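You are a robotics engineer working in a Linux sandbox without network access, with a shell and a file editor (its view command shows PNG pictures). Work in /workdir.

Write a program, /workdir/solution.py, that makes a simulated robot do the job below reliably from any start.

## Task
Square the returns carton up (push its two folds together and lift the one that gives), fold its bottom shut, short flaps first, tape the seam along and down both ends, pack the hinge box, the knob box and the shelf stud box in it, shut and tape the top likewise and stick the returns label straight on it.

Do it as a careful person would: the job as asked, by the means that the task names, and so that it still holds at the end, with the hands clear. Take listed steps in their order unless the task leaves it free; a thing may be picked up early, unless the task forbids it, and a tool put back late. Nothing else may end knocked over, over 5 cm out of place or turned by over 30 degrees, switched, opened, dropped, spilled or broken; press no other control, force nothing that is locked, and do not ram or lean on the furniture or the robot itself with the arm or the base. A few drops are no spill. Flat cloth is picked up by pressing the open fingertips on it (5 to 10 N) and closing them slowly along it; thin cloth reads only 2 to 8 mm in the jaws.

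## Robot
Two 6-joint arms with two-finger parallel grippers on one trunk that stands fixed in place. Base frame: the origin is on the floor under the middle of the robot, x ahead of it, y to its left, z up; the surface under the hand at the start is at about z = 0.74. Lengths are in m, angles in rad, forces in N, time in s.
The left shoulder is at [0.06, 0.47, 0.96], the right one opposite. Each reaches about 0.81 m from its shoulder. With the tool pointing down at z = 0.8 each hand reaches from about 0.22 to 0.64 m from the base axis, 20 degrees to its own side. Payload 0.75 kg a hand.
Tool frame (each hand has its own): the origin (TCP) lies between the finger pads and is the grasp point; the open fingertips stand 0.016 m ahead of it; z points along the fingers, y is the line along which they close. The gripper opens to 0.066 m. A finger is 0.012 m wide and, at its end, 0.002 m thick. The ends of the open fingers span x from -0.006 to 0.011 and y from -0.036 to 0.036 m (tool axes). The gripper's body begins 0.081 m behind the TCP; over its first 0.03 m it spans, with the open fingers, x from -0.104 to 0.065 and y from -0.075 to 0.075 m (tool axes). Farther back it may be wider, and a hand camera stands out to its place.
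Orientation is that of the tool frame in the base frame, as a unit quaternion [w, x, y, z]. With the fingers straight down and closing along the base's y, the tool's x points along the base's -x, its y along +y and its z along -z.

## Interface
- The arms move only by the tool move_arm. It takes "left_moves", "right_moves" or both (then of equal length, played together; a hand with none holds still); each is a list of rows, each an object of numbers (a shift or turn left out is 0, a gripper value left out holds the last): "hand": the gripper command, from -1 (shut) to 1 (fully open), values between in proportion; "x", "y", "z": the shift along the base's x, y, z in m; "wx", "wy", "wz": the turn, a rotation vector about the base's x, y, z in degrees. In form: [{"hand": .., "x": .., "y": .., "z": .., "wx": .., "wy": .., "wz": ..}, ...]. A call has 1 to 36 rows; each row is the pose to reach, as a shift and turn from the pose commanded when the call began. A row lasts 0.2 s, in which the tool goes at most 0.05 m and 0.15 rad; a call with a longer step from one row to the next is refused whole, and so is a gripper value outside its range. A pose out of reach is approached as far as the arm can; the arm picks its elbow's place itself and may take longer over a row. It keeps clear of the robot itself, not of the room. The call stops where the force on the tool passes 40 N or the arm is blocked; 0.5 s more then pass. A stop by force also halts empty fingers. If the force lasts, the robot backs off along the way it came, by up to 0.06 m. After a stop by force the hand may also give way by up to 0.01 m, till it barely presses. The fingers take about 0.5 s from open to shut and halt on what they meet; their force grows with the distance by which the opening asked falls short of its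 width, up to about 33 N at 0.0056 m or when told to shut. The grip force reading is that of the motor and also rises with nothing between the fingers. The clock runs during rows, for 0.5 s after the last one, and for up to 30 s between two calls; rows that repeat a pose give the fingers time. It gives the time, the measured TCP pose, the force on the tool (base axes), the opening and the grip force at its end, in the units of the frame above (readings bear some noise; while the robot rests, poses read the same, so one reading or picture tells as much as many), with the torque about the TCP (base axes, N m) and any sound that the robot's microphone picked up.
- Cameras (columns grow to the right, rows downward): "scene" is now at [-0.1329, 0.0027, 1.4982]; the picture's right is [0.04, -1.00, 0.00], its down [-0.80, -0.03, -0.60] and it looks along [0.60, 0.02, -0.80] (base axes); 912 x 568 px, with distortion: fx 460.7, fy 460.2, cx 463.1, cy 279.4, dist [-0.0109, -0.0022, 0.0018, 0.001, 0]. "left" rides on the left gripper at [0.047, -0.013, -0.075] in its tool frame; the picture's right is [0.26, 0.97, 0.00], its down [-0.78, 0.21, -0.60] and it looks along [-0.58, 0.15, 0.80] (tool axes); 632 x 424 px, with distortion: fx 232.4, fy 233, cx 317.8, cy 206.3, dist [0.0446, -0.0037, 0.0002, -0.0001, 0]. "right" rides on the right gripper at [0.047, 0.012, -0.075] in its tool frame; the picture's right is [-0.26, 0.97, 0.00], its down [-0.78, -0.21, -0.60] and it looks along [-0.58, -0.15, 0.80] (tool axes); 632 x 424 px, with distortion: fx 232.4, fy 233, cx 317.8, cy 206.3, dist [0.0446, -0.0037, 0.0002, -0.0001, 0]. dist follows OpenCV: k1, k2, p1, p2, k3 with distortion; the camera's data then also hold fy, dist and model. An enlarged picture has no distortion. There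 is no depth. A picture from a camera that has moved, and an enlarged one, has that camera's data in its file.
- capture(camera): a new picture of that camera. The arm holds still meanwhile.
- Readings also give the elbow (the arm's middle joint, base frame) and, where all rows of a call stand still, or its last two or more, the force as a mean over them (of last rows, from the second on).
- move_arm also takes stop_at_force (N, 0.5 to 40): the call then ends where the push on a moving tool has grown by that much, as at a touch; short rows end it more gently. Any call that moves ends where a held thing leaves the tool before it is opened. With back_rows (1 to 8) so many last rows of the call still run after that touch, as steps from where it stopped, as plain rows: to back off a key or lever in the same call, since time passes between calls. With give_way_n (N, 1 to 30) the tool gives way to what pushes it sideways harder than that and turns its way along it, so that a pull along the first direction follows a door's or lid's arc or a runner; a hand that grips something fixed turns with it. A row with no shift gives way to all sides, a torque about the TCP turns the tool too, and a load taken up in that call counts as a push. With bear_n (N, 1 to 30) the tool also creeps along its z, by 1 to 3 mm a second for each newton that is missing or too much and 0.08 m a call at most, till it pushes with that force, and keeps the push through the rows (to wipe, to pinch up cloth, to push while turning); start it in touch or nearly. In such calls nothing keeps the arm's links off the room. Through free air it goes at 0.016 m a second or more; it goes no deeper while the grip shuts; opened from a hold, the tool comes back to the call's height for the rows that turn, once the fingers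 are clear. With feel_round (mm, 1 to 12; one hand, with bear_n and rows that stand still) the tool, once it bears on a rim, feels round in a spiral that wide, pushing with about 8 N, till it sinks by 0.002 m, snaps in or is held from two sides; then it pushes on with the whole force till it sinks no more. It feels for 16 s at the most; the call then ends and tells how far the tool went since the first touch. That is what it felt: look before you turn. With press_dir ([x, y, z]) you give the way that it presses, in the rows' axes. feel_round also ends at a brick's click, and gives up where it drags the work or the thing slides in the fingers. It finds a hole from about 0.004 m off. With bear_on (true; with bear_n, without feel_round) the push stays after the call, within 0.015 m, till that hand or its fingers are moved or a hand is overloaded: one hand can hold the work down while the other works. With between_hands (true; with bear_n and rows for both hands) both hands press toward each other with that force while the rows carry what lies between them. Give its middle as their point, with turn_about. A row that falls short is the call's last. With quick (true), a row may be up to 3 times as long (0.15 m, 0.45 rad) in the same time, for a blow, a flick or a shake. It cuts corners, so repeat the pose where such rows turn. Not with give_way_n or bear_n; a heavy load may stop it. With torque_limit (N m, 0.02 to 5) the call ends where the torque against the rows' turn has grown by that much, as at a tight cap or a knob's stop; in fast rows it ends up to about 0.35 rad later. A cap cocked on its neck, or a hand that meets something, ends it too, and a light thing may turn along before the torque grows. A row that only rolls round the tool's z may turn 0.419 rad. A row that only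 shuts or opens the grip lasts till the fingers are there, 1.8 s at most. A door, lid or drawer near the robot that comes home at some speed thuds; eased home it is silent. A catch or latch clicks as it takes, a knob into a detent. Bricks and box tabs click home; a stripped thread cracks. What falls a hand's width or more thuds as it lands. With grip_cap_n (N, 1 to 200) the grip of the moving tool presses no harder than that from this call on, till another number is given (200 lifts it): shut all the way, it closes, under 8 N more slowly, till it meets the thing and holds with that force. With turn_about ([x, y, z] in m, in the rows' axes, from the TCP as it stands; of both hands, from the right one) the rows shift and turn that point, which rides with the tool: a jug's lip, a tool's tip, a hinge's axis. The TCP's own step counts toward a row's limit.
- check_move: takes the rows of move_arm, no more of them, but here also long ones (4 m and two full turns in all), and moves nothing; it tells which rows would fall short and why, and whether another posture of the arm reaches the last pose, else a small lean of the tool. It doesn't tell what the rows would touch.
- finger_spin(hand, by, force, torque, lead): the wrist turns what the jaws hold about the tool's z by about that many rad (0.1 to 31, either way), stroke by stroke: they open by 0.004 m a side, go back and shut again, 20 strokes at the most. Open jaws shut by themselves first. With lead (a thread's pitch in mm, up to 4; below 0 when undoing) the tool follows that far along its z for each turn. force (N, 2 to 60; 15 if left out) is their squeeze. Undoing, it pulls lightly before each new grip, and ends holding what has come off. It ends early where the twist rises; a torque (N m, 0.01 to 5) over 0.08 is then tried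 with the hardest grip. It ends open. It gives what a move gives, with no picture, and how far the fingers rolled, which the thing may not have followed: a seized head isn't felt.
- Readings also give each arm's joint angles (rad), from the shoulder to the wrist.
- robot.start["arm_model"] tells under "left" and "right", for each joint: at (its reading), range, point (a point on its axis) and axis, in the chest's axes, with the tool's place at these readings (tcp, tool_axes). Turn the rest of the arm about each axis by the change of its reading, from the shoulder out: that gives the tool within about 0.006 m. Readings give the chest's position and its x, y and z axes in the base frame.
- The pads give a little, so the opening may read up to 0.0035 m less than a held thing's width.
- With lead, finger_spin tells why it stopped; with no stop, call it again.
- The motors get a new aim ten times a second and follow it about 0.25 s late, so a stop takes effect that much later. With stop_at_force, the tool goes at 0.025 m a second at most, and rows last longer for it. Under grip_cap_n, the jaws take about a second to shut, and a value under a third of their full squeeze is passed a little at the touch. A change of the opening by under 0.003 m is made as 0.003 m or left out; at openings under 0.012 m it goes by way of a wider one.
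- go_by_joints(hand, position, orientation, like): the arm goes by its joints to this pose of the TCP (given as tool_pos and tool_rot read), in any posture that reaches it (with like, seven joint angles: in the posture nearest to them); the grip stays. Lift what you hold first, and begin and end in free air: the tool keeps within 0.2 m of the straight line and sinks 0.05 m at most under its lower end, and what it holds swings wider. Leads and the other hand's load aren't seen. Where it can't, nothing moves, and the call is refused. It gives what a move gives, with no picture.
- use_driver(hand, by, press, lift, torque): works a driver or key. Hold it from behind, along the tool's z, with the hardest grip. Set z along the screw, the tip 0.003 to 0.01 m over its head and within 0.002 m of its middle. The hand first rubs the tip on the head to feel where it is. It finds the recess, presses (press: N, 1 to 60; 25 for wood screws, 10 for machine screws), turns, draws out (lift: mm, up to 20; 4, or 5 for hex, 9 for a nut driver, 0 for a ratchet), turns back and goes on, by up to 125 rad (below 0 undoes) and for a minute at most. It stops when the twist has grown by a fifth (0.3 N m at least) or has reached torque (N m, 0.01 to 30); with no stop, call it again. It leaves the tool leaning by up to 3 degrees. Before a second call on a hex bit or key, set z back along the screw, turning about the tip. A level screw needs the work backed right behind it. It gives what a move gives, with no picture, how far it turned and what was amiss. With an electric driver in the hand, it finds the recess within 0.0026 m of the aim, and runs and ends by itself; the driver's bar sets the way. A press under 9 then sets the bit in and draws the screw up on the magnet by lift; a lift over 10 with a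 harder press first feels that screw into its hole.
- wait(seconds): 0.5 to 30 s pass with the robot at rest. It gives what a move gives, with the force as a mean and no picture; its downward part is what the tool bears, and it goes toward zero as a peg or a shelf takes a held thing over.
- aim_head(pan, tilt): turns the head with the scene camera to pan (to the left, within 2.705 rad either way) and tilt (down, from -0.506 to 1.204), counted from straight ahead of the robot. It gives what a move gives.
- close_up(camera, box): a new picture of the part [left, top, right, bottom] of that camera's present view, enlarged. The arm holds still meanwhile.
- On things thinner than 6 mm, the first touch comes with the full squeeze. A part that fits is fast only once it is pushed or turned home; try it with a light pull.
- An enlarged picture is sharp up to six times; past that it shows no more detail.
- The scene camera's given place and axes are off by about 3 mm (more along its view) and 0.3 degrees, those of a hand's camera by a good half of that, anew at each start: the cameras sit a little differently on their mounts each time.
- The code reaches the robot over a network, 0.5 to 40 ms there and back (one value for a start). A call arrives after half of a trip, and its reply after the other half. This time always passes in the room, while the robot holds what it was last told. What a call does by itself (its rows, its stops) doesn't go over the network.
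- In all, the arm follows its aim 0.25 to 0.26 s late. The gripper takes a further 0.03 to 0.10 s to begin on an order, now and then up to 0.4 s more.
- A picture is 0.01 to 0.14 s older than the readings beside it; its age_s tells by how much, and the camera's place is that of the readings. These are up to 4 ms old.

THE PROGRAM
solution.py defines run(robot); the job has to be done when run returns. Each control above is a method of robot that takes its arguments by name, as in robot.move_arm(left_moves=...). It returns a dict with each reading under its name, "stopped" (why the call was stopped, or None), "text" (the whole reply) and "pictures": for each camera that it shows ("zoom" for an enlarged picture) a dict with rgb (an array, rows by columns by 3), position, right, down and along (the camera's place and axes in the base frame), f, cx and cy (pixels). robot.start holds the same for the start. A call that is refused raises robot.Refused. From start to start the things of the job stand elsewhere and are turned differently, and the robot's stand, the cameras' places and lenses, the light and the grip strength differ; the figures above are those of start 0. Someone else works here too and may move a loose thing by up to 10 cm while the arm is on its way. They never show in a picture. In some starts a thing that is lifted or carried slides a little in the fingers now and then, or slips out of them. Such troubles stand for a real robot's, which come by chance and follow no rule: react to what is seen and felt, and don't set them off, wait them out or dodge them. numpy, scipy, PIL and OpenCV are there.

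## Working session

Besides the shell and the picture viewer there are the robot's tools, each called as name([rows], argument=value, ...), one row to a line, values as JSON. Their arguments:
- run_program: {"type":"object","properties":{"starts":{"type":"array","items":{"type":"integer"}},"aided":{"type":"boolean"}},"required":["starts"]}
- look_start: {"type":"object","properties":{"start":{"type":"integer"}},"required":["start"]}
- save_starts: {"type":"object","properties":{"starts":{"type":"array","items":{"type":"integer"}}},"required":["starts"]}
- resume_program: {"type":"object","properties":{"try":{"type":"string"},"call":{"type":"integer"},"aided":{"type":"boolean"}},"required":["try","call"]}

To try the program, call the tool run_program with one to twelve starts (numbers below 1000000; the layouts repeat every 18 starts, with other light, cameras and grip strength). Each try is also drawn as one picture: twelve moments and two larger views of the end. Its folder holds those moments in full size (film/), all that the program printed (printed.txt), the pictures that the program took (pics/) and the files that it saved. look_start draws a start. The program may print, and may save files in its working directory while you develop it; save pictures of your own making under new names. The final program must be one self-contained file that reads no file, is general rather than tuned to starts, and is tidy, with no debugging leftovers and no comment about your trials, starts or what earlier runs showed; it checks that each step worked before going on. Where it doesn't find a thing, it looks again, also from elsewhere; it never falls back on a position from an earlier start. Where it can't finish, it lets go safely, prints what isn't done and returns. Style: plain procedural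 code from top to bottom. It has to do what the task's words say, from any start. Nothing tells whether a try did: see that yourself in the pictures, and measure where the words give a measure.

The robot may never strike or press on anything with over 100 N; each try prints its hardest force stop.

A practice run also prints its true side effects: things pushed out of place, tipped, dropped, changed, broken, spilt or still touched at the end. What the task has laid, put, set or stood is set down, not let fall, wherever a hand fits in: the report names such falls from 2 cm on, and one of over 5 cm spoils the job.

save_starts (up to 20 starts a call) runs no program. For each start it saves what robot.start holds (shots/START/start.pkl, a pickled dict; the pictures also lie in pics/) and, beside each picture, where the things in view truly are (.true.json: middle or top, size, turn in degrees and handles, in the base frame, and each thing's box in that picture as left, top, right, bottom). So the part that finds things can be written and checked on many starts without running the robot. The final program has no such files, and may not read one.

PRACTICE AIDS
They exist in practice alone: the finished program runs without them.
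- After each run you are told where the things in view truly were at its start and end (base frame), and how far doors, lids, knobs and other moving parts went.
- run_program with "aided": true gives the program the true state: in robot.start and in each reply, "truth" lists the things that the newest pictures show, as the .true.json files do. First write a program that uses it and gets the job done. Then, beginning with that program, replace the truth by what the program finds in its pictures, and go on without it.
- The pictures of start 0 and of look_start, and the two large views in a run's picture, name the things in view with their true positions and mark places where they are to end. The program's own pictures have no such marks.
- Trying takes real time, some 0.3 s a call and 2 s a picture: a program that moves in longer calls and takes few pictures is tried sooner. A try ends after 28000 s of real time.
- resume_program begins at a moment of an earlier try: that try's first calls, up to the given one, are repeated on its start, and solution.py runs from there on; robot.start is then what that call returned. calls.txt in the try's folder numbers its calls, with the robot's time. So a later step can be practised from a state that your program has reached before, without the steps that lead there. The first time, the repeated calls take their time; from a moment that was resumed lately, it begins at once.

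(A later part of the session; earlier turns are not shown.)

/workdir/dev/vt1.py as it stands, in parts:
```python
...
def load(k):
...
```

```bash
cd /workdir && cat dev/lib0.py dev/clib.py
```

```text
import json, time
import numpy as np, cv2
from scipy.spatial.transform import Rotation as Rot, Slerp
np.set_printoptions(precision=4, suppress=True, linewidth=160)
S = {}
def A(*v): return np.array(v, float)
def unit(v): return np.asarray(v, float) / np.linalg.norm(v)
def rot(axis, deg): return Rot.from_rotvec(unit(axis) * np.radians(deg)).as_matrix()
X, Y, Z = np.eye(3)
DOWN = np.diag([-1., 1, -1])
def frame(z, y):
    z = unit(z); y = unit(np.asarray(y, float) - z * np.dot(y, z))
    return np.column_stack([np.cross(y, z), y, z])
def framex(z, x):
    z = unit(z); x = unit(np.asarray(x, float) - z * np.dot(x, z))
    return np.column_stack([x, np.cross(z, x), z])
def pose(h):
    r = S['r']; q = r[h + '_tool_rot']
    return np.array(r[h + '_tool_pos'], float), Rot.from_quat([q[1], q[2], q[3], q[0]]).as_matrix()
def init(robot):
    S['robot'] = robot; S['r'] = robot.start
    S['cmd'] = {h: pose(h) for h in ('left', 'right')}
    if S.get('resume'): S.update(S.pop('resume'))
def callno(): return S['robot']._n
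def ori(d, lean):
    a = np.radians(lean); return framex(d * np.sin(a) - Z * np.cos(a), -d * np.cos(a) - Z * np.sin(a))
def angle(Ra, Rb): return np.linalg.norm(Rot.from_matrix(Ra @ Rb.T).as_rotvec())
def path(h, pts):
    return pts
def move(left=None, right=None, v=0.2, w=0.7, **kw):
    """pts: list of (p, R, hand) absolute; both lists equally long"""
    plan = {h: p for h, p in (('left', left), ('right', right)) if p is not None}
    plan = {h: (p if isinstance(p, list) else [p]) for h, p in plan.items()}
    rows = {h: [] for h in plan}
    cur = {h: S['cmd'][h] for h in plan}
    for i in range(max(len(p) for p in plan.values())):
        n = 1; tg = {}
        for h, pts in plan.items():
            t = tuple(pts[min(i, len(pts) - 1)]) + (None, None)
            p = cur[h][0] if t[0] is None else np.asarray(t[0], float); R = cur[h][1] if t[1] is None else t[1]
            tg[h] = (p, R, t[2])
            n = max(n, int(np.ceil(np.linalg.norm(p - cur[h][0]) / (0.2 * v) - 1e-6)), int(np.ceil(angle(R, cur[h][1]) / (0.2 * w) - 1e-6)))
        for h in plan:
            p, R, g = tg[h]; rv = Rot.from_matrix(R @ cur[h][1].T).as_rotvec()
            for k in range(1, n + 1):
                rows[h].append((cur[h][0] + (p - cur[h][0]) * k / n, Rot.from_rotvec(rv * k / n).as_matrix() @ cur[h][1], g))
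            cur[h] = (p, R)
    N = len(next(iter(rows.values())))
    for h in plan:
        m, i, q = margin(h, rows[h], np.array(S['r'][h + '_joint angles']))
        if m < 0: raise RuntimeError('LIMIT %s row %d/%d p %s q %s m %.3f' % (h, i, N, np.round(rows[h][i][0], 3), np.round(q, 2), m))
    for a in range(0, N, 36):
        args = {}
        for h in plan:
            p0, R0 = S['cmd'][h]; out = []
            for p, R, g in rows[h][a:a + 36]:
                d = p - p0; rv = np.degrees(Rot.from_matrix(R @ R0.T).as_rotvec())
                row = dict(x=d[0], y=d[1], z=d[2], wx=rv[0], wy=rv[1], wz=rv[2])
                if g is not None: row['hand'] = g
                out.append({k: float(x) for k, x in row.items()})
            args[h + '_moves'] = out
        r = S['r'] = S['robot'].move_arm(**args, **kw)
        for h in plan:
            S['cmd'][h] = rows[h][a:a + 36][-1][:2]
        if 'short' in r['text'] or 'reach' in r['text']: raise RuntimeError([l for l in r['text'].split('\n') if 'short' in l or 'reach' in l])
        if r['stopped']:
            print('STOPPED', r['stopped'])
            sync()
            break
    return r
def show(tag=''):
    r = S['r']
    for h in ('left', 'right'):
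        p, R = pose(h)
        print(tag, 't=%.1f' % r['t'], h[0], p, 'err', np.round((p - S['cmd'][h][0]) * 1000, 1), '%.1fdeg' % np.degrees(angle(R, S['cmd'][h][1])), 'F', r[h + '_contact_force'], 'op', r[h + '_opening'], r[h + '_grip_force'], 'q', r[h + '_joint angles'])
def truth(name=None):
    d = {t['name']: t for t in S['r'].get('truth', [])}
    return d if name is None else d.get(name)
def snap(cam='scene'):
    r = S['robot'].capture(camera=cam); S['cap'] = r; S['pic_' + cam] = r['pictures'][cam]
    return r['pictures'][cam]
def project(pic, P):
    d = np.asarray(P, float) - pic['position']
    z = d @ pic['along']
    return np.stack([pic['cx'] + pic['f'] * (d @ pic['right']) / z, pic['cy'] + pic['f'] * (d @ pic['down']) / z], -1)
def zoom(P, size, cam='scene', pic=None):
    pic = pic or S.get('pic_' + cam) or S['robot'].start['pictures'].get(cam) or snap(cam)
    pic = {k: (np.array(v) if k in ('position', 'right', 'down', 'along') else v) for k, v in pic.items()}
    u, v = project(pic, P); s = pic['f'] * size / ((np.asarray(P) - pic['position']) @ pic['along']) / 2
    H, W = pic['rgb'].shape[:2]
    box = [max(0, u - 1.6 * s), max(0, v - s), min(W, u + 1.6 * s), min(H, v + s)]
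    r = S['robot'].close_up(camera=cam, box=[int(b) for b in box]); S['cap'] = r
    return r['pictures']['zoom']
CAMP = {'left': A(0.047, -0.013, -0.075), 'right': A(0.047, 0.012, -0.075)}
def ct(tag=''):
    d = truth(); c = d.get('returns carton')
    s = '%s #%d ' % (tag, callno())
    if c: s += 'C %s yaw %s tilt %s | ' % (c['centre'], c['yaw'], c['tilt'])
    for n, t in sorted(d.items()):
        if 'flap' in n and abs(t['now']) > 1.5: s += '%s=%.0f ' % (''.join(w[0] for w in n.split()[2:4]), t['now'])
    s += 'th=%s ' % th()
    g = d.get('blue tape gun') if S.get('showgun') else None
    if g: s += '| G %s %s %s' % (g['centre'], g['yaw'], g['tilt'])
    print(s)
def brief(tag=''):
    r = S['r']; s = tag
    for h in ('left', 'right'):
        p, R = pose(h)
        s += ' %s %s e%s F%s o%.4f' % (h[0], np.round(p, 3), np.round((p - S['cmd'][h][0]) * 1000).astype(int), r[h + '_contact_force'], r[h + '_opening'])
    print(s, r.get('sound', ''))
def tip(P, R, g=None, off=A(0, 0, 0.016)):
    return (np.asarray(P, float) - R @ off, R, g)
def wait(s):
    S['r'] = S['robot'].wait(seconds=s)
def touch(hands, d=-Z, step=0.004, most=0.06, lag=0.005):
    """step along d until the hand stops following; returns measured TCP at touch"""
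    live = list(hands); acc = {h: 0 for h in hands}
    for i in range(int(most / step)):
        p0 = {h: pose(h)[0] for h in live}
        move(**{h: (S['cmd'][h][0] + d * step, None) for h in live})
        for h in list(live):
            went = (pose(h)[0] - p0[h]) @ d
            acc[h] = acc[h] + step - went if went < 0.5 * step else 0
            if acc[h] > lag: live.remove(h)
        if not live: break
    return not live
def sync(*hands):
    for h in hands or ('left', 'right'): S['cmd'][h] = pose(h)
def th():
    d = truth()
    for n, f in (('left wall', lambda a: a), ('right wall', lambda a: a), ('back wall', lambda a: 180 - a)):
        if 'returns carton ' + n in d: return f(d['returns carton ' + n]['now'])
def look_truth():
    snap(); S['r']['truth'] = S['cap']['truth']

def reach(left=None, right=None, tol=0.0015, n=3, **kw):
    plan = {h: p for h, p in (('left', left), ('right', right)) if p is not None}
    move(left, right, **kw)
    goal = {h: (p[-1] if isinstance(p, list) else p) for h, p in plan.items()}
    for i in range(n):
        fix = {}
        for h, g in goal.items():
            p, R = pose(h); c, Rc = S['cmd'][h]
            Rg = Rc if g[1] is None else g[1]
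            if np.linalg.norm(g[0] - p) > tol or angle(Rg, R) > 0.02:
                fix[h] = (c + np.clip(g[0] - p, -0.02, 0.02), Rg @ R.T @ Rc if g[1] is not None else None)
        if not fix: break
        move(**fix)
def rel(h, d): return (S['cmd'][h][0] + np.asarray(d, float), None)
SIDE = {'left': -1, 'right': 1}
def shoulder(h): return A(0.06, -0.47 * SIDE[h], 0.96)
def _rz(a): return np.array([[np.cos(a), -np.sin(a), 0], [np.sin(a), np.cos(a), 0], [0, 0, 1]])
def _ry(a): return np.array([[np.cos(a), 0, np.sin(a)], [0, 1, 0], [-np.sin(a), 0, np.cos(a)]])
def ik(h, p, R, near=None):
    """joint angles and wrist distance"""
    s = SIDE[h]; w = np.asarray(p) - 0.2 * R[:, 2] - shoulder(h); d = np.linalg.norm(w); dd = min(d, 0.6055)
    az = np.arctan2(w[1], w[0]); down = np.arctan2(np.hypot(w[0], w[1]), w[2])
    up = down - np.arccos((0.3059 ** 2 + dd * dd - 0.09) / (2 * 0.3059 * dd))
    fore = down + np.arccos((0.09 + dd * dd - 0.3059 ** 2) / (2 * 0.3 * dd))
    M = (_rz(az) @ _ry(fore)).T @ R
    b = np.arccos(np.clip(M[2, 2], -1, 1)); a = np.arctan2(M[1, 2], M[0, 2]); c = np.arctan2(M[2, 1], -M[2, 0])
    wrap = lambda x: (x + np.pi) % (2 * np.pi) - np.pi
    sols = [A(s * az, up - 0.1974, 0, fore - up + 0.1974, s * a, b, s * c), A(s * az, up - 0.1974, 0, fore - up + 0.1974, s * wrap(a + np.pi), -b, s * wrap(c + np.pi))]
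    if near is not None:
        for q in sols: q[[4, 6]] = near[[4, 6]] + wrap(q[[4, 6]] - near[[4, 6]])
    q = sols[0] if near is None else min(sols, key=lambda q: np.abs(q - near).sum())
    return q, d
QLO = A(-3.05, -1.815, -1, 0.035, -3.054, -1.83, -3.054); QHI = A(3.05, 1.222, 1, 3.107, 3.054, 2.2, 3.054)
def margin(h, poses, q):
    worst = (9, 0, q)
    for i, t in enumerate(poses):
        q, d = ik(h, t[0], t[1], q)
        m = min(np.min(q - QLO), np.min(QHI - q), (0.604 - d) * 10)
        if m < worst[0]: worst = (m, i, q)
    return worst
def carton():
    """centre, u (left to right), n (front to back), t (to top), theta"""
    d=truth(); c=d['returns carton']; a=np.radians(c['yaw']); u=A(np.cos(a),np.sin(a),0)
    w=[d[k] for k in ('returns carton left wall','returns carton back wall','returns carton right wall') if k in d]
    t=unit(-np.array(w[0]['axis'])); u=unit(u-t*(u@t)); n=np.cross(u,t); T=np.radians(th())
    O=np.array(c['centre'])+0.00175*n+0.075*(np.cos(T)*u+np.sin(T)*n)
    return O,u,n,t,th()
def cs(tag=''):
    O,u,n,t,T=carton(); s='%s #%d O%s u%.0f t%s th%.1f '%(tag,callno(),np.round(O,3),np.degrees(np.arctan2(u[1],u[0])),np.round(t,2),T)
    for k,f in sorted(truth().items()):
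        if 'flap' in k and abs(f['now'])>1.5: s+='%s=%.0f '%(''.join(w[0] for w in k.split()[2:4]),f['now'])
    print(s,'FL',np.round(S['r']['left_contact_force']).astype(int),'FR',np.round(S['r']['right_contact_force']).astype(int),S['r'].get('sound',''))
def side_hand(d,m,beta):
    b=np.radians(beta); return framex(d*np.cos(b)-m*np.sin(b),-(m*np.cos(b)+d*np.sin(b)))
CORNER=A(-0.004,0,0.016)
def pair(C,u,rho,beta,gap,g=None):
    f=np.cross(Z,u); m=Z*np.cos(np.radians(rho))+f*np.sin(np.radians(rho))
    return tip(C-u*(0.1135+gap),side_hand(u,m,beta),g,CORNER),tip(C+u*(0.1135+gap),side_hand(-u,m,beta),g,CORNER)
def both(pts,**kw): return move(left=[p[0] for p in pts],right=[p[1] for p in pts],**kw)
def hd(deg): return A(np.cos(np.radians(deg)),np.sin(np.radians(deg)),0)
def pinch_pair(O,u,T,lean,g=None,up=0.0,sgn=1):
    """standing carton; T = wall angle; sgn=+1 bottom up"""
    n=np.cross(Z,u)*sgn; e=np.cos(np.radians(T))*u+np.sin(np.radians(T))*n; k=np.cross(e,Z)*sgn; out=[]
    for s in (-1,1):
        l=np.radians(lean); f=Z*np.cos(l)+k*s*np.sin(l)
        out.append((O+u*s*0.1115+Z*(0.048+up)+f*0.057,framex(-f,-e*sgn),g))
    return out
def short_pair(O,u,ang,r,beta=52):
    a=np.radians(ang); out=[]
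    for s in (-1,1):
        H=O+Z*0.048+u*s*0.11; d=-u*s
        P=H+r*(d*np.sin(a)+Z*np.cos(a))+0.0035*(-d*np.cos(a)+Z*np.sin(a))
        k=np.clip((ang-30)/50,0,1)
        out.append(tip(P,side_hand(d,Z,beta),-1,A(-0.006+0.017*k,0,0.016)))
    return out
def flap_pair(O,d,half,ang,r,lean=38,g=1,top=0.048):
    """d: direction from the left flap to the right flap"""
    a=np.radians(ang); out=[]
    for s in (-1,1):
        H=O+Z*top+d*s*half; e=-d*s
        P=H+r*(e*np.sin(a)+Z*np.cos(a))+0.0035*(-e*np.cos(a)+Z*np.sin(a))
        k=np.clip((ang-30)/50,0,1)
        out.append(tip(P,ori(e,lean),g,A(-0.006+0.017*k,0,0.016)))
    return out
def spin_pair(O,az,gap,z,k,lean=50):
    u=hd(az); n=np.cross(Z,u); c=A(O[0],O[1],z); w=0.0785+gap
    return tip(c-u*0.085+n*w,ori(hd(-108+18*k),lean),-1),tip(c+u*0.085-n*w,ori(hd(65+25*k),lean),-1)
def spread_pair(O,n,off,z,lean):
    return tip(A(O[0],O[1],z)+n*off,ori(-n,lean),1),tip(A(O[0],O[1],z)-n*off,ori(n,lean),1)
def upright():
    O,u,n,t,T=carton(); u=u*np.sign(u[0]); return O,u,np.cross(Z,u)
def pinch_rot(d,p,sg):
    p=np.radians(p); return frame(d*np.cos(p)-Z*np.sin(p),sg*(d*np.sin(p)+Z*np.cos(p)))
def lb(tag=''):
    b=truth('returns label'); r=S['r']
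    print(tag,'#%d'%callno(),b and (b['centre'],b['yaw'],b['tilt'],b['foot_top_z']),np.round(pose('left')[0],3),r['left_contact_force'],r['left_opening'],r.get('sound',''))
```

```bash
cd /workdir && python3 -c "
import pickle, numpy as np
np.set_printoptions(precision=3, suppress=True)
L=pickle.load(open('dev/layouts.pkl','rb'))
for k in sorted(L):
    l=L[k]
    print(k,'near %.2f left %.2f'%(l['near'],l['left']),'gun',np.round(l['gun'],3),'flat',np.round(l['flat'],3),'label',np.round(l['label'][0][:2],3),round(l['label'][1]), [ (n[0],np.round(c[:2],3).tolist(),round(y)) for n,(c,y) in l['boxes'].items()], 'leaf', np.round(l['leaflet'][0][:5],2) if 'leaflet' in l and len(l['leaflet']) else list(l))
"
```

```text
0 near 0.23 left 0.50 gun [ 0.5   -0.542 10.     1.   ] flat [  0.367  -0.211 -89.761] label [0.523 0.204] -27 [('h', [0.338, 0.208], -56), ('k', [0.325, 0.058], 24), ('s', [0.531, 0.038], -63)] leaf [ 0.8  -0.18  7.75  0.1   0.22]
1 near 0.23 left 0.49 gun [ 0.497 -0.549 15.     1.   ] flat [  0.452  -0.167 -78.234] label [0.401 0.241] 26 [('h', [0.262, 0.247], -3), ('k', [0.282, 0.078], -80), ('s', [0.428, 0.098], -31)] leaf [ 0.73 -0.12 12.01  0.1   0.22]
2 near 0.30 left 0.54 gun [ 0.493 -0.453  4.     1.   ] flat [  0.473  -0.158 -94.102] label [0.602 0.258] 24 [('h', [0.424, 0.277], -27), ('k', [0.405, 0.121], -10), ('s', [0.553, 0.091], 23)] leaf [  0.82  -0.2  -10.55   0.1    0.22]
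3 near 0.23 left 0.60 gun [ 0.355 -0.405 -1.     1.   ] flat [   0.362   -0.11  -112.743] label [0.451 0.263] 15 [('h', [0.442, 0.133], -9), ('k', [0.26, 0.187], -75), ('s', [0.32, 0.311], -73)] leaf [ 0.71 -0.03 -3.8   0.1   0.23]
4 near 0.29 left 0.51 gun [ 0.517 -0.514  7.     1.   ] flat [  0.431  -0.229 -90.934] label [0.605 0.189] -16 [('h', [0.503, 0.21], -86), ('k', [0.385, 0.104], 10), ('s', [0.616, 0.061], 2)] leaf [  0.85  -0.27 -11.85   0.1    0.22]
5 near 0.29 left 0.50 gun [ 0.52  -0.564 37.     1.   ] flat [  0.495  -0.228 -99.475] label [0.585 0.174] -7 [('h', [0.448, 0.242], -1), ('k', [0.351, 0.072], 33), ('s', [0.526, 0.04], -22)] leaf [  0.78  -0.15 -11.88   0.1    0.22]
6 near 0.24 left 0.60 gun [ 0.436 -0.401 14.     1.   ] flat [  0.437  -0.146 -83.347] label [0.557 0.31 ] -5 [('h', [0.448, 0.281], -33), ('k', [0.37, 0.113], -17), ('s', [0.526, 0.162], 54)] leaf [ 0.82 -0.   -0.83  0.1   0.23]
7 near 0.33 left 0.46 gun [ 0.571 -0.606 -8.     1.   ] flat [  0.492  -0.242 -57.872] label [0.66  0.116] 24 [('h', [0.47, 0.157], 29), ('k', [0.495, 0.004], -2), ('s', [0.642, -0.072], 24)] leaf [ 0.89 -0.32 -2.99  0.1   0.23]
8 near 0.24 left 0.46 gun [ 0.528 -0.57   1.     1.   ] flat [   0.388   -0.209 -116.314] label [0.574 0.117] -1 [('h', [0.334, 0.161], -1), ('k', [0.467, 0.048], 6), ('s', [0.596, -0.041], 83)] leaf [ 0.76 -0.25  0.83  0.1   0.23]
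9 near 0.23 left 0.40 gun [  0.356  -0.654 -11.929   1.   ] flat [  0.305  -0.321 -89.004] label [0.365 0.119] 36 [('h', [0.245, 0.158], 76), ('k', [0.239, -0.03], -74), ('s', [0.402, -0.079], -24)] leaf [ 0.62 -0.27 -2.    0.1   0.22]
10 near 0.23 left 0.45 gun [ 0.398 -0.588  9.624  1.   ] flat [   0.378   -0.232 -110.598] label [0.47  0.125] 0 [('h', [0.38, 0.108], -76), ('k', [0.25, 0.039], 84), ('s', [0.529, -0.006], -86)] leaf [ 0.74 -0.26  0.    0.1   0.22]
11 near 0.23 left 0.51 gun [ 0.495 -0.563 30.684  1.   ] flat [  0.389  -0.212 -96.506] label [0.587 0.115] 11 [('h', [0.317, 0.29], 82), ('k', [0.358, 0.055], 77), ('s', [0.482, 0.039], -87)] leaf [ 0.76 -0.22  0.    0.1   0.22]
12 near 0.29 left 0.40 gun [ 0.494 -0.665  3.     1.   ] flat [   0.484   -0.334 -109.26 ] label [0.578 0.049] 10 [('h', [0.503, -0.082], 31), ('k', [0.487, 0.038], 85), ('s', [0.358, -0.124], 18)] leaf [ 0.79 -0.34  8.    0.1   0.22]
13 near 0.22 left 0.45 gun [ 0.386 -0.578 11.71   1.   ] flat [  0.359  -0.241 -89.529] label [0.47  0.125] 0 [('h', [0.338, 0.192], 38), ('k', [0.248, 0.045], 26), ('s', [0.505, 0.011], 27)] leaf [ 0.72 -0.28  0.    0.1   0.22]
14 near 0.23 left 0.50 gun [ 0.391 -0.536 14.407  1.   ] flat [   0.394   -0.219 -122.447] label [0.47  0.175] 0 [('h', [0.256, 0.103], 38), ('k', [0.315, 0.276], -55), ('s', [0.534, 0.024], 62)] leaf [ 0.73 -0.2   0.    0.1   0.22]
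15 near 0.28 left 0.60 gun [  0.523  -0.459 -14.156   1.   ] flat [  0.483  -0.118 -93.604] label [0.54  0.332] 10 [('h', [0.426, 0.257], 18), ('k', [0.371, 0.374], -42), ('s', [0.45, 0.124], 58)] leaf [0.85 0.06 8.   0.1  0.22]
16 near 0.23 left 0.49 gun [ 0.389 -0.472 13.092  1.   ] flat [  0.373  -0.202 -82.865] label [0.535 0.127] -8 [('h', [0.246, 0.186], 87), ('k', [0.382, 0.051], -37), ('s', [0.436, 0.148], -56)] leaf [ 0.72 -0.28 -5.    0.1   0.22]
17 near 0.29 left 0.50 gun [ 0.525 -0.52  22.     1.   ] flat [  0.476  -0.264 -59.209] label [0.635 0.173] 2 [('h', [0.348, 0.117], -89), ('k', [0.381, 0.0], 52), ('s', [0.492, 0.038], -81)] leaf [ 0.83 -0.18 -8.5   0.1   0.22]
```

View /workdir/start0/pics/000_scene.png

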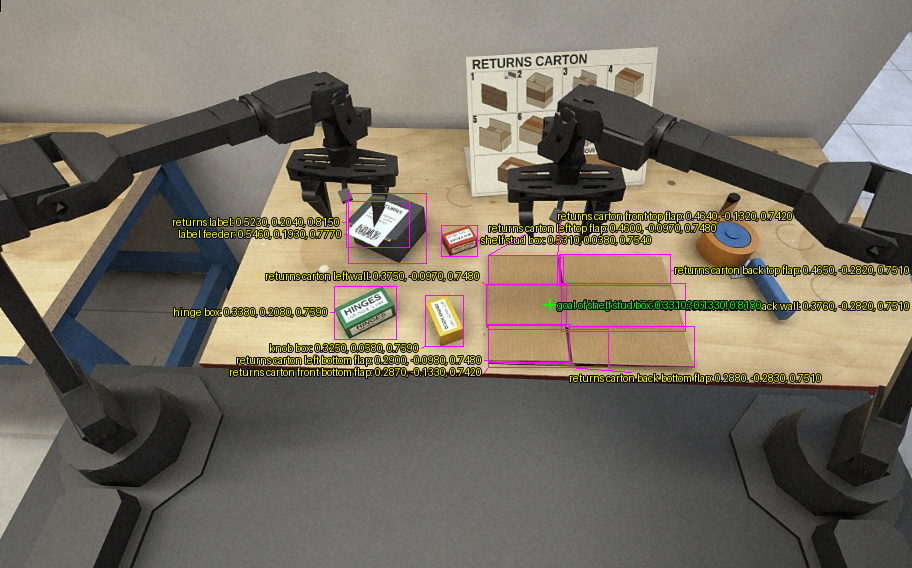

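```bash
cd /workdir && for i in 5 6 7 8 9 10 11 12; do echo "#### e$i"; cat dev/e$i.py; done
```

```text
#### e5
def run(robot):
    init(robot)
    p,R=pose('left'); move(left=(p+A(0,0,0.08),R)); sync()
    look_truth(); ct()
    a=np.radians(40)
    RL=framex(A(0,-np.sin(a),-np.cos(a)),A(0,1,0))
    RR=rot(X,25)@DOWN
    LO=A(0.002,-0.034,0.016)
    x=0.367; yb=-0.219
    move(left=tip(A(x,0.004,0.76),RL,1),right=tip(A(x-0.005,-0.375,0.86),RR,1,LO))
    reach(left=tip(A(x,0.008,0.755),RL,1),right=tip(A(x-0.005,-0.375,0.795),RR,1,LO)); touch(['left']); brief(); ct()
    for t_ in (30,45,60,75,85,92):
        t=np.radians(t_); r=0.13
        move(right=tip(A(x,yb-0.003-r*np.cos(t),0.74+r*np.sin(t)),RR,1,LO),v=0.05); brief(str(t_)); ct()
    c=S['cmd']['right'][0]
    move(right=(c-0.012*Z,None)); brief(); ct()
    zoom(A(x,-0.1,0.78),0.35)
    P=S['cmd']['left'][0]
    move(left=[(P+A(0,0.03,0.04),RL,1),(P+A(0,0.2,0.15),RL,1)]); ct('left away')
    c=S['cmd']['right'][0]
    for last in (110,130,150):
        pts=lambda ts:[(c+A(0,-0.15*np.cos(np.radians(t)),0.15*(np.sin(np.radians(t))-1)),None) for t in ts]
        move(right=pts(range(95,last+1,5)),v=0.05); brief(str(last)); ct()
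        if last==130: zoom(A(x,-0.1,0.78),0.35)
        move(right=pts(range(last,89,-5)),v=0.05); brief('back'); ct()
    move(right=(c+A(0,-0.03,0.06),None),v=0.05); ct()
    wait(3); ct()
    zoom(A(x,-0.1,0.78),0.35)
#### e6
import pickle
def run(robot):
    init(robot)
    move(left=(A(0.28,0.50,1.15),DOWN),right=(A(0.28,-0.62,1.15),DOWN),v=0.24)
    out=[]
    for pan in (-0.2,):
        r=robot.aim_head(pan=pan,tilt=0.95)
        p=snap(); out.append((p,S['cap']['truth']))
    for P,s in ((A(0.42,-0.15,0.74),0.55),(A(0.48,0.17,0.74),0.55),(A(0.48,-0.5,0.74),0.55)):
        z=zoom(P,s); out.append((z,S['cap']['truth']))
    pickle.dump(out,open('survey.pkl','wb'))
#### e7
def grasp_rot(yaw, want):
    a=(yaw-want+90)%180-90+want
    return rot(Z,a)@DOWN
def park(name, to):
    b=truth(name); c=np.array(b['centre']); R=grasp_rot(b['yaw'],-40)
    reach(left=(c+Z*0.075,R,1))
    move(left=rel('left',-Z*0.07),v=0.08); brief('down')
    move(left=[(None,None,-1)]*3,grip_cap_n=15); brief('grip')
    move(left=rel('left',Z*0.1)); print(truth(name)['centre'],truth(name)['yaw'],truth(name)['tilt']); brief('up')
    Rp=rot(Z,0)@DOWN
    move(left=[(A(*to,0.87),Rp)]); reach(left=(A(*to,c[2]+0.02),Rp)); move(left=rel('left',-Z*0.02),v=0.05)
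    move(left=[(None,None,1)]*3); move(left=rel('left',Z*0.1)); print(truth(name)['centre'],truth(name)['yaw'])
def run(robot):
    init(robot)
    move(left=(A(0.3,0.3,0.95),DOWN),right=(A(0.35,-0.45,0.95),DOWN))
    look_truth()
    park('hinge box',(0.3,0.42)); park('knob box',(0.3,0.33))
    x=0.375
    def ori(d,lean):
        a=np.radians(lean); return framex(d*np.sin(a)-Z*np.cos(a),-d)
    RL=ori(-Y,45); RR=ori(Y,30)
    move(left=tip(A(x,-0.005,0.85),RL,1),right=tip(A(x,-0.41,0.85),RR,1))
    reach(left=tip(A(x,-0.005,0.76),RL,1),right=tip(A(x,-0.41,0.76),RR,1)); brief()
    touch(['left','right'],lag=0.003); brief('touch')
    move(left=rel('left',Z*0.004),right=rel('right',Z*0.004)); brief()
    move(left=rel('left',-Y*0.02),right=rel('right',Y*0.03),v=0.05); brief(); ct()
    move(right=rel('right',A(0,0.012,0.05)),v=0.05); brief(); ct()
    for i in range(12):
        move(left=rel('left',-Y*0.003),right=rel('right',A(0,0.005,0.003)),v=0.05); brief(); ct()
        if th()>8 or S['r']['stopped']: break
    zoom(A(x,-0.15,0.78),0.35)
#### e8
def run(robot):
    init(robot)
    RL=ori(-Y,45); RR=ori(Y,30)
    S['cmd']={'left':(pose('left')[0]-A(.020,.027,.001),RL),'right':(pose('right')[0]-A(.006,-.039,.001),RR)}
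    look_truth()
    move(left=rel('left',A(0.01,0.018,0)),right=rel('right',A(0,-0.028,0)),v=0.05); brief(); ct()
    x=0.388
    PL=S['cmd']['left'][0]+RL@A(0,0,0.016); PR=S['cmd']['right'][0]+RR@A(0,0,0.016)
    t0=np.radians(24.6); B=PR-0.15*A(0,-np.cos(t0),np.sin(t0))
    for t_ in (40,55,70,80,90):
        t=np.radians(t_); k=(t_-25)/65
        move(left=tip(PL,ori(-Y,45+5*k)),right=tip(B+0.15*A(0,-np.cos(t),np.sin(t)),ori(Y,30+25*k)),v=0.05); brief(str(t_)); ct()
    zoom(A(x,-0.15,0.8),0.35)
    for t_,g in ((97,30),(105,22),(115,15),(125,10),(130,8)):
        t=np.radians(t_); d=np.sqrt(.22**2+.15**2+2*.22*.15*np.cos(t)); al=np.arctan2(.15*np.sin(t),.22+.15*np.cos(t)); phi=al-np.radians(g)
        L=B+0.22*A(0,np.cos(phi),np.sin(phi)); L+=PL-(B+0.22*Y)
        R=B+0.15*A(0,-np.cos(t-phi),np.sin(t-phi))
        move(left=tip(L,ori(-Y,50+np.degrees(phi)*0.5)),right=tip(R,ori(Y,60)),v=0.04); brief(str(t_)); ct()
        if t_ in (115,130): zoom(A(x,-0.15,0.8),0.35)
    for t_,g in ((115,15),(105,22),(97,36),(90,34),(80,32),(70,28),(60,24)):
        t=np.radians(t_); d=np.sqrt(.22**2+.15**2+2*.22*.15*np.cos(t)); al=np.arctan2(.15*np.sin(t),.22+.15*np.cos(t)); phi=max(0,al-np.radians(g))
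        L=B+0.22*A(0,np.cos(phi),np.sin(phi)); L+=PL-(B+0.22*Y)
        R=B+0.15*A(0,-np.cos(t-phi),np.sin(t-phi))
        move(left=tip(L,ori(-Y,50+np.degrees(phi)*0.5)),right=tip(R,ori(Y,60)),v=0.04); ct(str(t_))
    move(right=rel('right',A(0,-0.06,0))); ct()
    wait(3); ct()
    zoom(A(x,-0.15,0.8),0.35)
#### e9
def flap_hand(H,f,u,g=None,out=0.055):
    return (H+f*out,framex(-f,u),g)
def run(robot):
    init(robot); look_truth()
    O,u,n,t,T=carton(); e=np.cos(np.radians(T))*u+np.sin(np.radians(T))*n
    H=O+0.076*e-0.05*t; h=H[2]-0.74; F=lambda a,t: -t*np.cos(np.radians(a))+Z*np.sin(np.radians(a))
    move(left=(A(0.3,0.2,1.0),DOWN),right=(A(0.3,-0.4,1.0),DOWN,1))
    p,R,_=flap_hand(H,F(25,t),u); p=H-t*0.055+Z*0.008
    move(right=(p-t*0.06+Z*0.1,R)); reach(right=(p-R[:,2]*0.05,R)); move(right=rel('right',R[:,2]*0.05),v=0.08); cs('in'); show()
    move(right=[flap_hand(H,F(25,t),u,-1)]*4,grip_cap_n=20); cs('pinch'); zoom(O,0.35)
    D=np.hypot(0.175,h); W=A(0.39,-0.14,0.74); u1=hd(-90); t1=np.cross(Z,u1)
    P=W-t1*h/2
    a0=np.radians(75); a1=np.arctan2(0.175,-h)
    H1=P-t1*D*np.cos(a0)+Z*D*np.sin(a0)
    for k in (0.5,1):
        move(right=flap_hand(H+(H1-H)*k,F(25+55*k,t1),u1),v=0.08); cs('lift')
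    zoom(W+Z*0.1,0.4)
    for k in (0.25,0.5,0.75,1):
        a=a0+(a1-a0)*k
        move(right=flap_hand(P-t1*D*np.cos(a)+Z*D*np.sin(a),F(80+10*k,t1),u1),v=0.08); cs('arc'); brief()
    move(right=[(None,None,0.3)]*3); cs('open'); zoom(W+Z*0.1,0.4)
    move(right=rel('right',Z*0.06)); cs()
#### e10
def run(robot):
    init(robot)
    move(left=(A(0.3,0.25,1.0),DOWN,1),right=(A(0.3,-0.35,1.0),DOWN,1))
    for x in (0.1,0.13,0.15,0.17,0.19,0.21):
        rows=[dict(x=x-0.3,y=0.2,z=0.0)]+[dict(x=x-0.3,y=0.2,z=-0.1-0.01*i) for i in range(16)]
        t=robot.check_move(right_moves=rows)['text']; print(x,t[:230].replace('\n',' '))
    move(right=(A(0.35,-0.15,1.0),rot(Y,35)@DOWN)); snap('right')
    move(right=(A(0.33,-0.15,0.85),rot(Y,35)@DOWN)); snap('right')
#### e11
def run(robot):
    init(robot); look_truth()
    O,u,n,t,T=carton()
    L,R=pinch_pair(O,u,T,15,0.6)
    move(left=(L[0]+A(-0.02,0.06,0.05),L[1],0.6),right=rel('right',A(-0.05,-0.03,0.01)))
    reach(left=(L[0]+Z*0.04,L[1]),right=(R[0]+Z*0.04,R[1],0.6)); move(left=rel('left',-Z*0.04),right=rel('right',-Z*0.04),v=0.08); cs('pre'); look_truth()
    both([pinch_pair(O,u,T,15,-1)]*4,grip_cap_n=20); cs('pinch')
    O=A(0.37,-0.05,0.866); u=hd(-90)
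    both([pinch_pair(O,u,90,5,-1,0.005)],v=0.08); cs('moved')
    for T in (120,143,90):
        both([pinch_pair(O,u,T,5,-1,0.005)]); cs(str(T))
        if T>140: zoom(O+Z*0.05,0.4)
    both([pinch_pair(O,u,90,0,-1,-0.002)]);both([pinch_pair(O,u,90,0,0.3,-0.002)]*3); cs('open')
    move(left=rel('left',Z*0.04),right=rel('right',Z*0.04)); cs('up')
    O,u,n,t,T=carton()
    L,R=short_pair(O,u,-25,0.06)
    move(left=(L[0]+Z*0.07,L[1],-1),right=(R[0]+Z*0.07,R[1],-1))
    reach(left=L,right=R); cs('pre')
    for ang,r in ((20,0.05),(55,0.045),(90,0.04),(115,0.038),(135,0.038)):
        both([short_pair(O,u,ang,r)],v=0.06); cs(str(ang))
    brief(); zoom(O+Z*0.05,0.3)
    move(left=rel('left',Z*0.08-u*0.04),right=rel('right',Z*0.08+u*0.04),v=0.08); cs('up'); zoom(O+Z*0.05,0.3)
#### e12
def short_open(O,u,ang,r,lean=38,g=1):
    a=np.radians(ang); out=[]
    for s in (-1,1):
        H=O+Z*0.048+u*s*0.11; d=-u*s
        P=H+r*(d*np.sin(a)+Z*np.cos(a))+0.0035*(-d*np.cos(a)+Z*np.sin(a))
        k=np.clip((ang-30)/50,0,1)
        out.append(tip(P,ori(d,lean),g,A(-0.006+0.017*k,0,0.016)))
    return out
def run(robot):
    init(robot); look_truth()
    O,u,n,t,T=carton()
    L,R=short_open(O,u,-20,0.062)
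    move(left=(L[0]+Z*0.06,L[1],1),right=(R[0]+Z*0.06,R[1],1))
    reach(left=L,right=R); cs('pre'); brief()
    for ang,r in ((15,0.062),(35,0.06),(55,0.055),(75,0.05),(95,0.045),(115,0.043),(130,0.043),(140,0.045)):
        both([short_open(O,u,ang,r)],v=0.06); cs(str(ang))
        if ang==55: zoom(O+Z*0.05,0.3)
    brief(); zoom(O+Z*0.05,0.3)
    move(left=rel('left',Z*0.08-u*0.055),right=rel('right',Z*0.08+u*0.055),v=0.08); cs('up'); zoom(O+Z*0.05,0.3)
```

```bash
cd /workdir && for i in 14 15 33 34 35 36 40 42; do echo "#### e$i"; cat dev/e$i.py; done; ls runs | tail -5
```

```text
#### e14
def short_open(O,u,ang,r,lean=38,g=1):
    a=np.radians(ang); out=[]
    for s in (-1,1):
        H=O+Z*0.048+u*s*0.11; d=-u*s
        P=H+r*(d*np.sin(a)+Z*np.cos(a))+0.0035*(-d*np.cos(a)+Z*np.sin(a))
        k=np.clip((ang-30)/50,0,1)
        out.append(tip(P,ori(d,lean),g,A(-0.006+0.017*k,0,0.016)))
    return out
def run(robot):
    init(robot); look_truth()
    O,u,n,t,T=carton()
    up=lambda: (both([short_open(O,u,100,0.04),short_open(O,u,70,0.045),short_open(O,u,35,0.06)],v=0.1), cs('  released'))
    both([short_open(O,u,45,0.06)]); 
    both([short_open(O,u,75,0.05),short_open(O,u,110,0.045),short_open(O,u,135,0.045)],v=0.08); cs('hold'); wait(20); cs('held'); up()
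    wait(10); cs('waited')
    for k in range(2):
        both([short_open(O,u,75,0.05),short_open(O,u,110,0.045),short_open(O,u,135,0.045)],v=0.08); cs('again'); up()
    for ang,lean in ((150,32),(165,26),(180,22)):
        both([short_open(O,u,75,0.05),short_open(O,u,110,0.042),short_open(O,u,135,0.04,34),short_open(O,u,ang,0.042,lean)],v=0.08); cs('deep')
        if ang==165: zoom(O+Z*0.05,0.25)
        up()
#### e15
def run(robot):
    init(robot); look_truth()
    O,u,n,t,T=carton(); F=lambda *a: flap_pair(O,u,0.11,*a)
    for hold in (30,30):
        both([F(75,0.05),F(110,0.042),F(135,0.04,34),F(178,0.042,22)],v=0.08); cs('deep'); t0=time.time(); wait(hold); print('real',time.time()-t0)
        both([F(100,0.04),F(70,0.045),F(35,0.06)],v=0.1); cs('  released')
    move(left=rel('left',A(0,0.08,0.03)),right=rel('right',A(0,-0.08,0.03)))
    O,u,n,t,T=carton()
    L,R=spin_pair(O,-90,0.025,0.85,0)
    move(left=[(L[0]+A(0,0.08,0.1),L[1],-1),(L[0]+A(0,0.06,0.0),L[1])],right=[(R[0]+A(0,-0.08,0.1),R[1],-1),(R[0]+A(0,-0.06,0.0),R[1])]); reach(left=L,right=R); cs('pre')
    for az in (-90,-60,-30,0):
        both([spin_pair(O,a,0,0.85,(a+90)/90) for a in ([az] if az==-90 else [az-15,az])],v=0.08); cs(str(az))
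    both([spin_pair(O,0,0.04,0.85,1)]); cs('off'); zoom(O+Z*0.05,0.3)
    move(left=rel('left',Z*0.12),right=rel('right',Z*0.12))
    O,u,n,t,T=carton(); d=-n; G=lambda *a: flap_pair(O,d,0.075,*a,top=0.05)
    L,R=G(-35,0.064,45); reach(left=L,right=R); cs('pre')
    for ang,r in ((0,0.064),(20,0.062),(35,0.06),(50,0.056),(65,0.052),(80,0.048),(95,0.045),(105,0.045)):
        r=both([G(ang,r,45+ang/10)],v=0.06); cs(str(ang))
        if r['stopped']: break
    zoom(O+Z*0.05,0.3)
#### e33
def flip_pair(Cg,u,rho,gap,beta):
    n=np.cross(Z,u); m=Z*np.cos(np.radians(rho))+u*np.sin(np.radians(rho))
    return tip(Cg+n*(0.0785+gap),ori(rot(Z,10)@-n,62),-1),tip(Cg-n*(0.0785+gap),side_hand(n,m,beta),1,A(0.002,0,0.016))
def run(robot):
    init(robot); S['r']=robot.aim_head(pan=-0.05,tilt=0.9); look_truth()
    O,u,n,t,T=carton(); Cg=A(O[0],O[1],0.866)
    L,R=flip_pair(Cg,u,180,0.03,-15)
    move(left=rel('left',Z*0.05),right=[(A(0.5,-0.24,0.98),ori(Y,45))])
    move(left=[(L[0]+Z*0.08,L[1],-1)],right=[flip_pair(Cg+Z*0.06,u,r,0.08,b)[1] for r,b in ((0,30),(60,10),(120,0),(180,-15))],w=0.74)
    reach(left=L,right=R); brief('beside')
    both([flip_pair(Cg,u,180,-0.014,-15)],v=0.04); brief('squeeze'); cs()
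    both([flip_pair(Cg+Z*0.065,u,180,-0.014,0)],v=0.08); brief('lift'); cs()
    for r0 in (180,120,60):
        both([flip_pair(Cg+Z*0.07,u,r,-0.014,0) for r in np.linspace(r0-10,r0-60,6)],w=0.5); brief('roll'); cs()
    both([flip_pair(A(O[0],O[1],0.81),u,0,-0.014,25)],v=0.08); cs()
    both([flip_pair(A(O[0],O[1],0.79),u,0,-0.014,27)],v=0.04); brief('down'); cs()
    both([flip_pair(A(O[0],O[1],0.80),u,0,0.03,27)],v=0.06); cs()
    both([flip_pair(A(O[0],O[1],0.96),u,0,0.05,40)]); cs(); zoom(O,0.3,pic=snap())
#### e34
def pack(name,lean,off,uc,floor,slide=0):
    look_truth(); b=truth(name); c=A(*b['centre']); d=hd(b['yaw']); top=c[2]+b['size'][2]/2
    if d@unit(c-shoulder('left'))<0: d=-d
    P=A(c[0],c[1],top-0.02)+d*off; R=ori(d,lean)
    move(left=(pose('left')[0]*A(1,1,0)+Z*0.97,None)); move(left=tip(P*A(1,1,0)+Z*0.95,R,1)); reach(left=tip(P+Z*0.04,R,1)); move(left=rel('left',-Z*0.04),v=0.06)
    move(left=[(None,None,-1)]*6,grip_cap_n=15); brief('grip'); z0=pose('left')[0][2]
    move(left=rel('left',Z*0.19)); brief('up'); look_truth(); print(truth(name))
    O,u,n=upright(); R=ori(u,lean); Q=A(O[0],O[1],top-0.02+floor)+u*(uc+off)
    reach(left=[tip(Q-u*slide+n*0.1+Z*0.17,R),tip(Q-u*slide+Z*0.15,R)]); b=truth(name); print('over',b and A(*b['centre'])-O)
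    move(left=rel('left',-Z*0.135),v=0.1); cs('low')
    if slide: move(left=rel('left',u*slide),v=0.05)
    move(left=rel('left',-Z*0.015),v=0.03); brief('set'); cs(); w=S['r']['left_opening']
    move(left=[(None,None,(w+0.01)/0.033-1)]*3); move(left=rel('left',Z*0.16),v=0.1); look_truth(); print(name,truth(name) and (A(*truth(name)['centre'])-O,truth(name)['tilt'])); cs()
def repark(name,Q,yaw):
    look_truth(); b=truth(name); c=A(*b['centre']); R=ori(hd(b['yaw']),0); P=A(c[0],c[1],0.758)
    move(left=tip(P+Z*0.17,R,1)); reach(left=tip(P+Z*0.04,R,1)); move(left=rel('left',-Z*0.04),v=0.06)
    move(left=[(None,None,-1)]*6,grip_cap_n=15); R=ori(hd(yaw),0); Q=A(Q[0],Q[1],0.76)
    move(left=[rel('left',Z*0.07),tip(Q+Z*0.07,R),tip(Q,R)],v=0.15); move(left=[(None,None,1)]*3); move(left=rel('left',Z*0.12))
def run(robot):
    init(robot)
    repark('knob box',(0.36,0.27),-70)
    pack('knob box',30,-0.024,0.064,0.007,0.03)
    pack('hinge box',20,0.03,-0.04,0.007)
    move(left=(A(0.35,0.25,1.0),None)); zoom(carton()[0],0.3,pic=snap())
#### e35
def short_top(O,u,ang,r,lean):
    a=np.radians(ang); n=np.cross(Z,u); out=[]
    for s,d in ((-1,rot(Z,25)@-n),(1,rot(Z,-8)@n)):
        H=O+Z*0.0475+u*s*0.11; e=-u*s
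        P=H+r*(e*np.sin(a)+Z*np.cos(a))+0.006*(-e*np.cos(a)+Z*np.sin(a))
        out.append(tip(P,ori(d,lean),-1))
    return out
def long_pair(O,n,off,z,lean):
    return tip(A(O[0],O[1],z)+n*off,ori(-n,lean),1),tip(A(O[0],O[1],z)-n*off,ori(n,lean),1)
def run(robot):
    init(robot); look_truth(); O,u,n=upright()
    L,R=short_top(O,u,-22,0.06,45)
    reach((L[0]+Z*0.045,)+L[1:],(R[0]+Z*0.045,)+R[1:]); both([short_top(O,u,-22,0.06,45)],v=0.1); cs()
    both([short_top(O,u,a,0.06,45-a/6) for a in (0,20,40,60)],v=0.08); cs()
    both([short_top(O,u,a,r,l) for a,r,l in ((80,0.055,32),(100,0.05,28),(120,0.047,24),(140,0.045,20),(160,0.045,20))],v=0.06); cs(); wait(20); cs()
    both([short_top(O,u,a,r,l) for a,r,l in ((120,0.047,24),(80,0.055,32),(20,0.12,35))]); cs('free'); O,u,n=upright()
    both([long_pair(O,n,0.17,0.97,55)]); reach(*long_pair(O,n,0.17,0.855,55)); cs()
    both([long_pair(O,n,*a) for a in ((0.135,0.86,55),(0.11,0.89,55))],v=0.08); cs()
    both([flap_pair(O,-n,0.075,a,0.06,55,top=0.0515) for a in (0,20,40,60)],v=0.08); cs()
    both([flap_pair(O,-n,0.075,a,0.058,55,top=0.0515) for a in (80,95)],v=0.05); cs(); zoom(O,0.3,pic=snap())
#### e36
def short_top(O,u,ang,r,lean):
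    a=np.radians(ang); n=np.cross(Z,u); out=[]
    for s,d in ((-1,rot(Z,25)@-n),(1,rot(Z,-8)@n)):
        H=O+Z*0.0475+u*s*0.11; e=-u*s
        P=H+r*(e*np.sin(a)+Z*np.cos(a))+0.006*(-e*np.cos(a)+Z*np.sin(a))
        out.append(tip(P,ori(d,lean),-1))
    return out
def long_pair(O,n,off,z,lean):
    return tip(A(O[0],O[1],z)+n*off,ori(-n,lean),1),tip(A(O[0],O[1],z)-n*off,ori(n,lean),1)
def run(robot):
    init(robot); look_truth(); O,u,n=upright(); C=A(O[0],O[1],0); E=A(0.002,0,0.016)
    move(left=long_pair(O,n,0.17,0.97,55)[0],right=tip(C-n*0.04+Z*0.92,ori(n,35),1,E))
    reach(left=long_pair(O,n,0.17,0.855,55)[0],right=tip(C-n*0.04+Z*0.88,ori(n,35),1,E)); cs()
    move(right=rel('right',-Z*0.058),v=0.06); cs('wedge')
    move(left=[long_pair(O,n,*a)[0] for a in ((0.135,0.86,55),(0.11,0.89,55))],v=0.08); cs()
    F=lambda a,r=0.06: flap_pair(O,-n,0.075,a,r,55,top=0.0515)
    move(left=[F(a)[0] for a in (0,20,40,60)],v=0.06); cs()
    move(left=[F(a,0.05)[0] for a in (80,95,105)],v=0.05); cs('left down')
    move(right=[rel('right',Z*0.09-n*0.01),long_pair(O,n,0.17,0.93,55)[1],long_pair(O,n,0.17,0.855,55)[1]]); cs()
    move(right=[long_pair(O,n,*a)[1] for a in ((0.135,0.86,55),(0.11,0.89,55))]+[F(a)[1] for a in (0,20,40,60)]+[F(a,0.05)[1] for a in (80,95,105)],v=0.07); cs('right down')
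    top=O[2]+0.055; C=A(O[0],O[1],top); E=A(0.011,0,0.016); d=-n
    move(left=[tip(C-d*0.03+Z*0.004,ori(d,60),1,E),tip(C+d*0.014-u*0.045+Z*0.004,ori(d,66),0,E),tip(C+d*0.014-u*0.045-Z*0.016,ori(d,66),0,E)],v=0.05); cs('press')
    move(right=rel('right',A(0,-0.05,0.06))); cs('alone'); zoom(C,0.25,pic=snap())
#### e40
def run(robot):
    init(robot); look_truth()
    b=truth('returns label'); d=hd(b['yaw']+90); E=A(*b['centre'])-d*0.057; R=pinch_rot(d,25,1)
    move(left=[(E-d*0.06+Z*0.16,ori(d,30),0.4),(E-d*0.06+Z*0.09,R)]); reach(left=tip(E-d*0.02+Z*0.006,R,0.4)); lb('pre'); snap('left'); zoom(E,0.15,pic=snap())
    move(left=rel('left',d*0.036-Z*0.008),v=0.05); lb('in'); snap('left'); zoom(E,0.15,pic=snap())
    move(left=[(None,None,-1)]*4,grip_cap_n=200); lb('shut'); snap('left'); zoom(E,0.15,pic=snap())
    move(left=rel('left',-d*0.02+Z*0.03),v=0.04); lb('lift')
    move(left=rel('left',-d*0.03+Z*0.07),v=0.06); lb('lift'); snap('left'); zoom(E+Z*0.08,0.2,pic=snap())
#### e42
def run(robot):
    init(robot); look_truth(); O,u,n=upright(); top=O[2]+0.055; C=A(O[0],O[1],top)+n*0.03
    R=pinch_rot(u,20,1); P=C-u*0.055; Rr=ori(n,30); E=A(0.011,0,0.016)
    move(left=[(A(0.40,0.15,0.95),R),(P+Z*0.085,R)],right=[(A(0.45,-0.3,0.98),ori(hd(50),20)),tip(C+u*0.04-n*0.12+Z*0.08,Rr,-1,E)],v=0.15); look_truth(); lb('over'); b=truth('returns label')
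    e=(C-u*0.006-A(*b['centre']))*A(1,1,0); R=rot(Z,np.degrees(np.arctan2(u[1],u[0]))-90-b['yaw'])@R
    move(left=(S['cmd']['left'][0]+e,R)); move(left=rel('left',-Z*0.074),v=0.05); lb('down')
    reach(right=[tip(C+u*0.04+Z*0.05,Rr,-1,E),tip(C+u*0.04+Z*0.025,Rr,-1,E)]); move(right=rel('right',-Z*0.04),v=0.05); lb('press'); brief()
    move(left=[(None,None,-0.6)]*3); lb('open'); zoom(C,0.2,pic=snap())
    for k in range(3): move(left=(S['cmd']['left'][0]-u*0.014+Z*0.003,rot(n,5)@S['cmd']['left'][1]),v=0.04); lb('back')
    zoom(C,0.2,pic=snap())
    move(left=rel('left',Z*0.06),v=0.06); lb('up'); move(left=rel('left',n*0.2)); move(right=rel('right',Z*0.04)); lb('free'); zoom(C,0.2,pic=snap())
    for s in (0.02,0,-0.02,-0.043):
        reach(right=tip(C+u*s+Z*0.025,Rr,-1,E),n=1); move(right=rel('right',-Z*0.04),v=0.06); move(right=rel('right',Z*0.04)); lb('dab')
    move(right=rel('right',Z*0.04-n*0.1)); zoom(C,0.2,pic=snap()); cs()
069_start22
069_start23
069_start24
069_start25
069_start26
```

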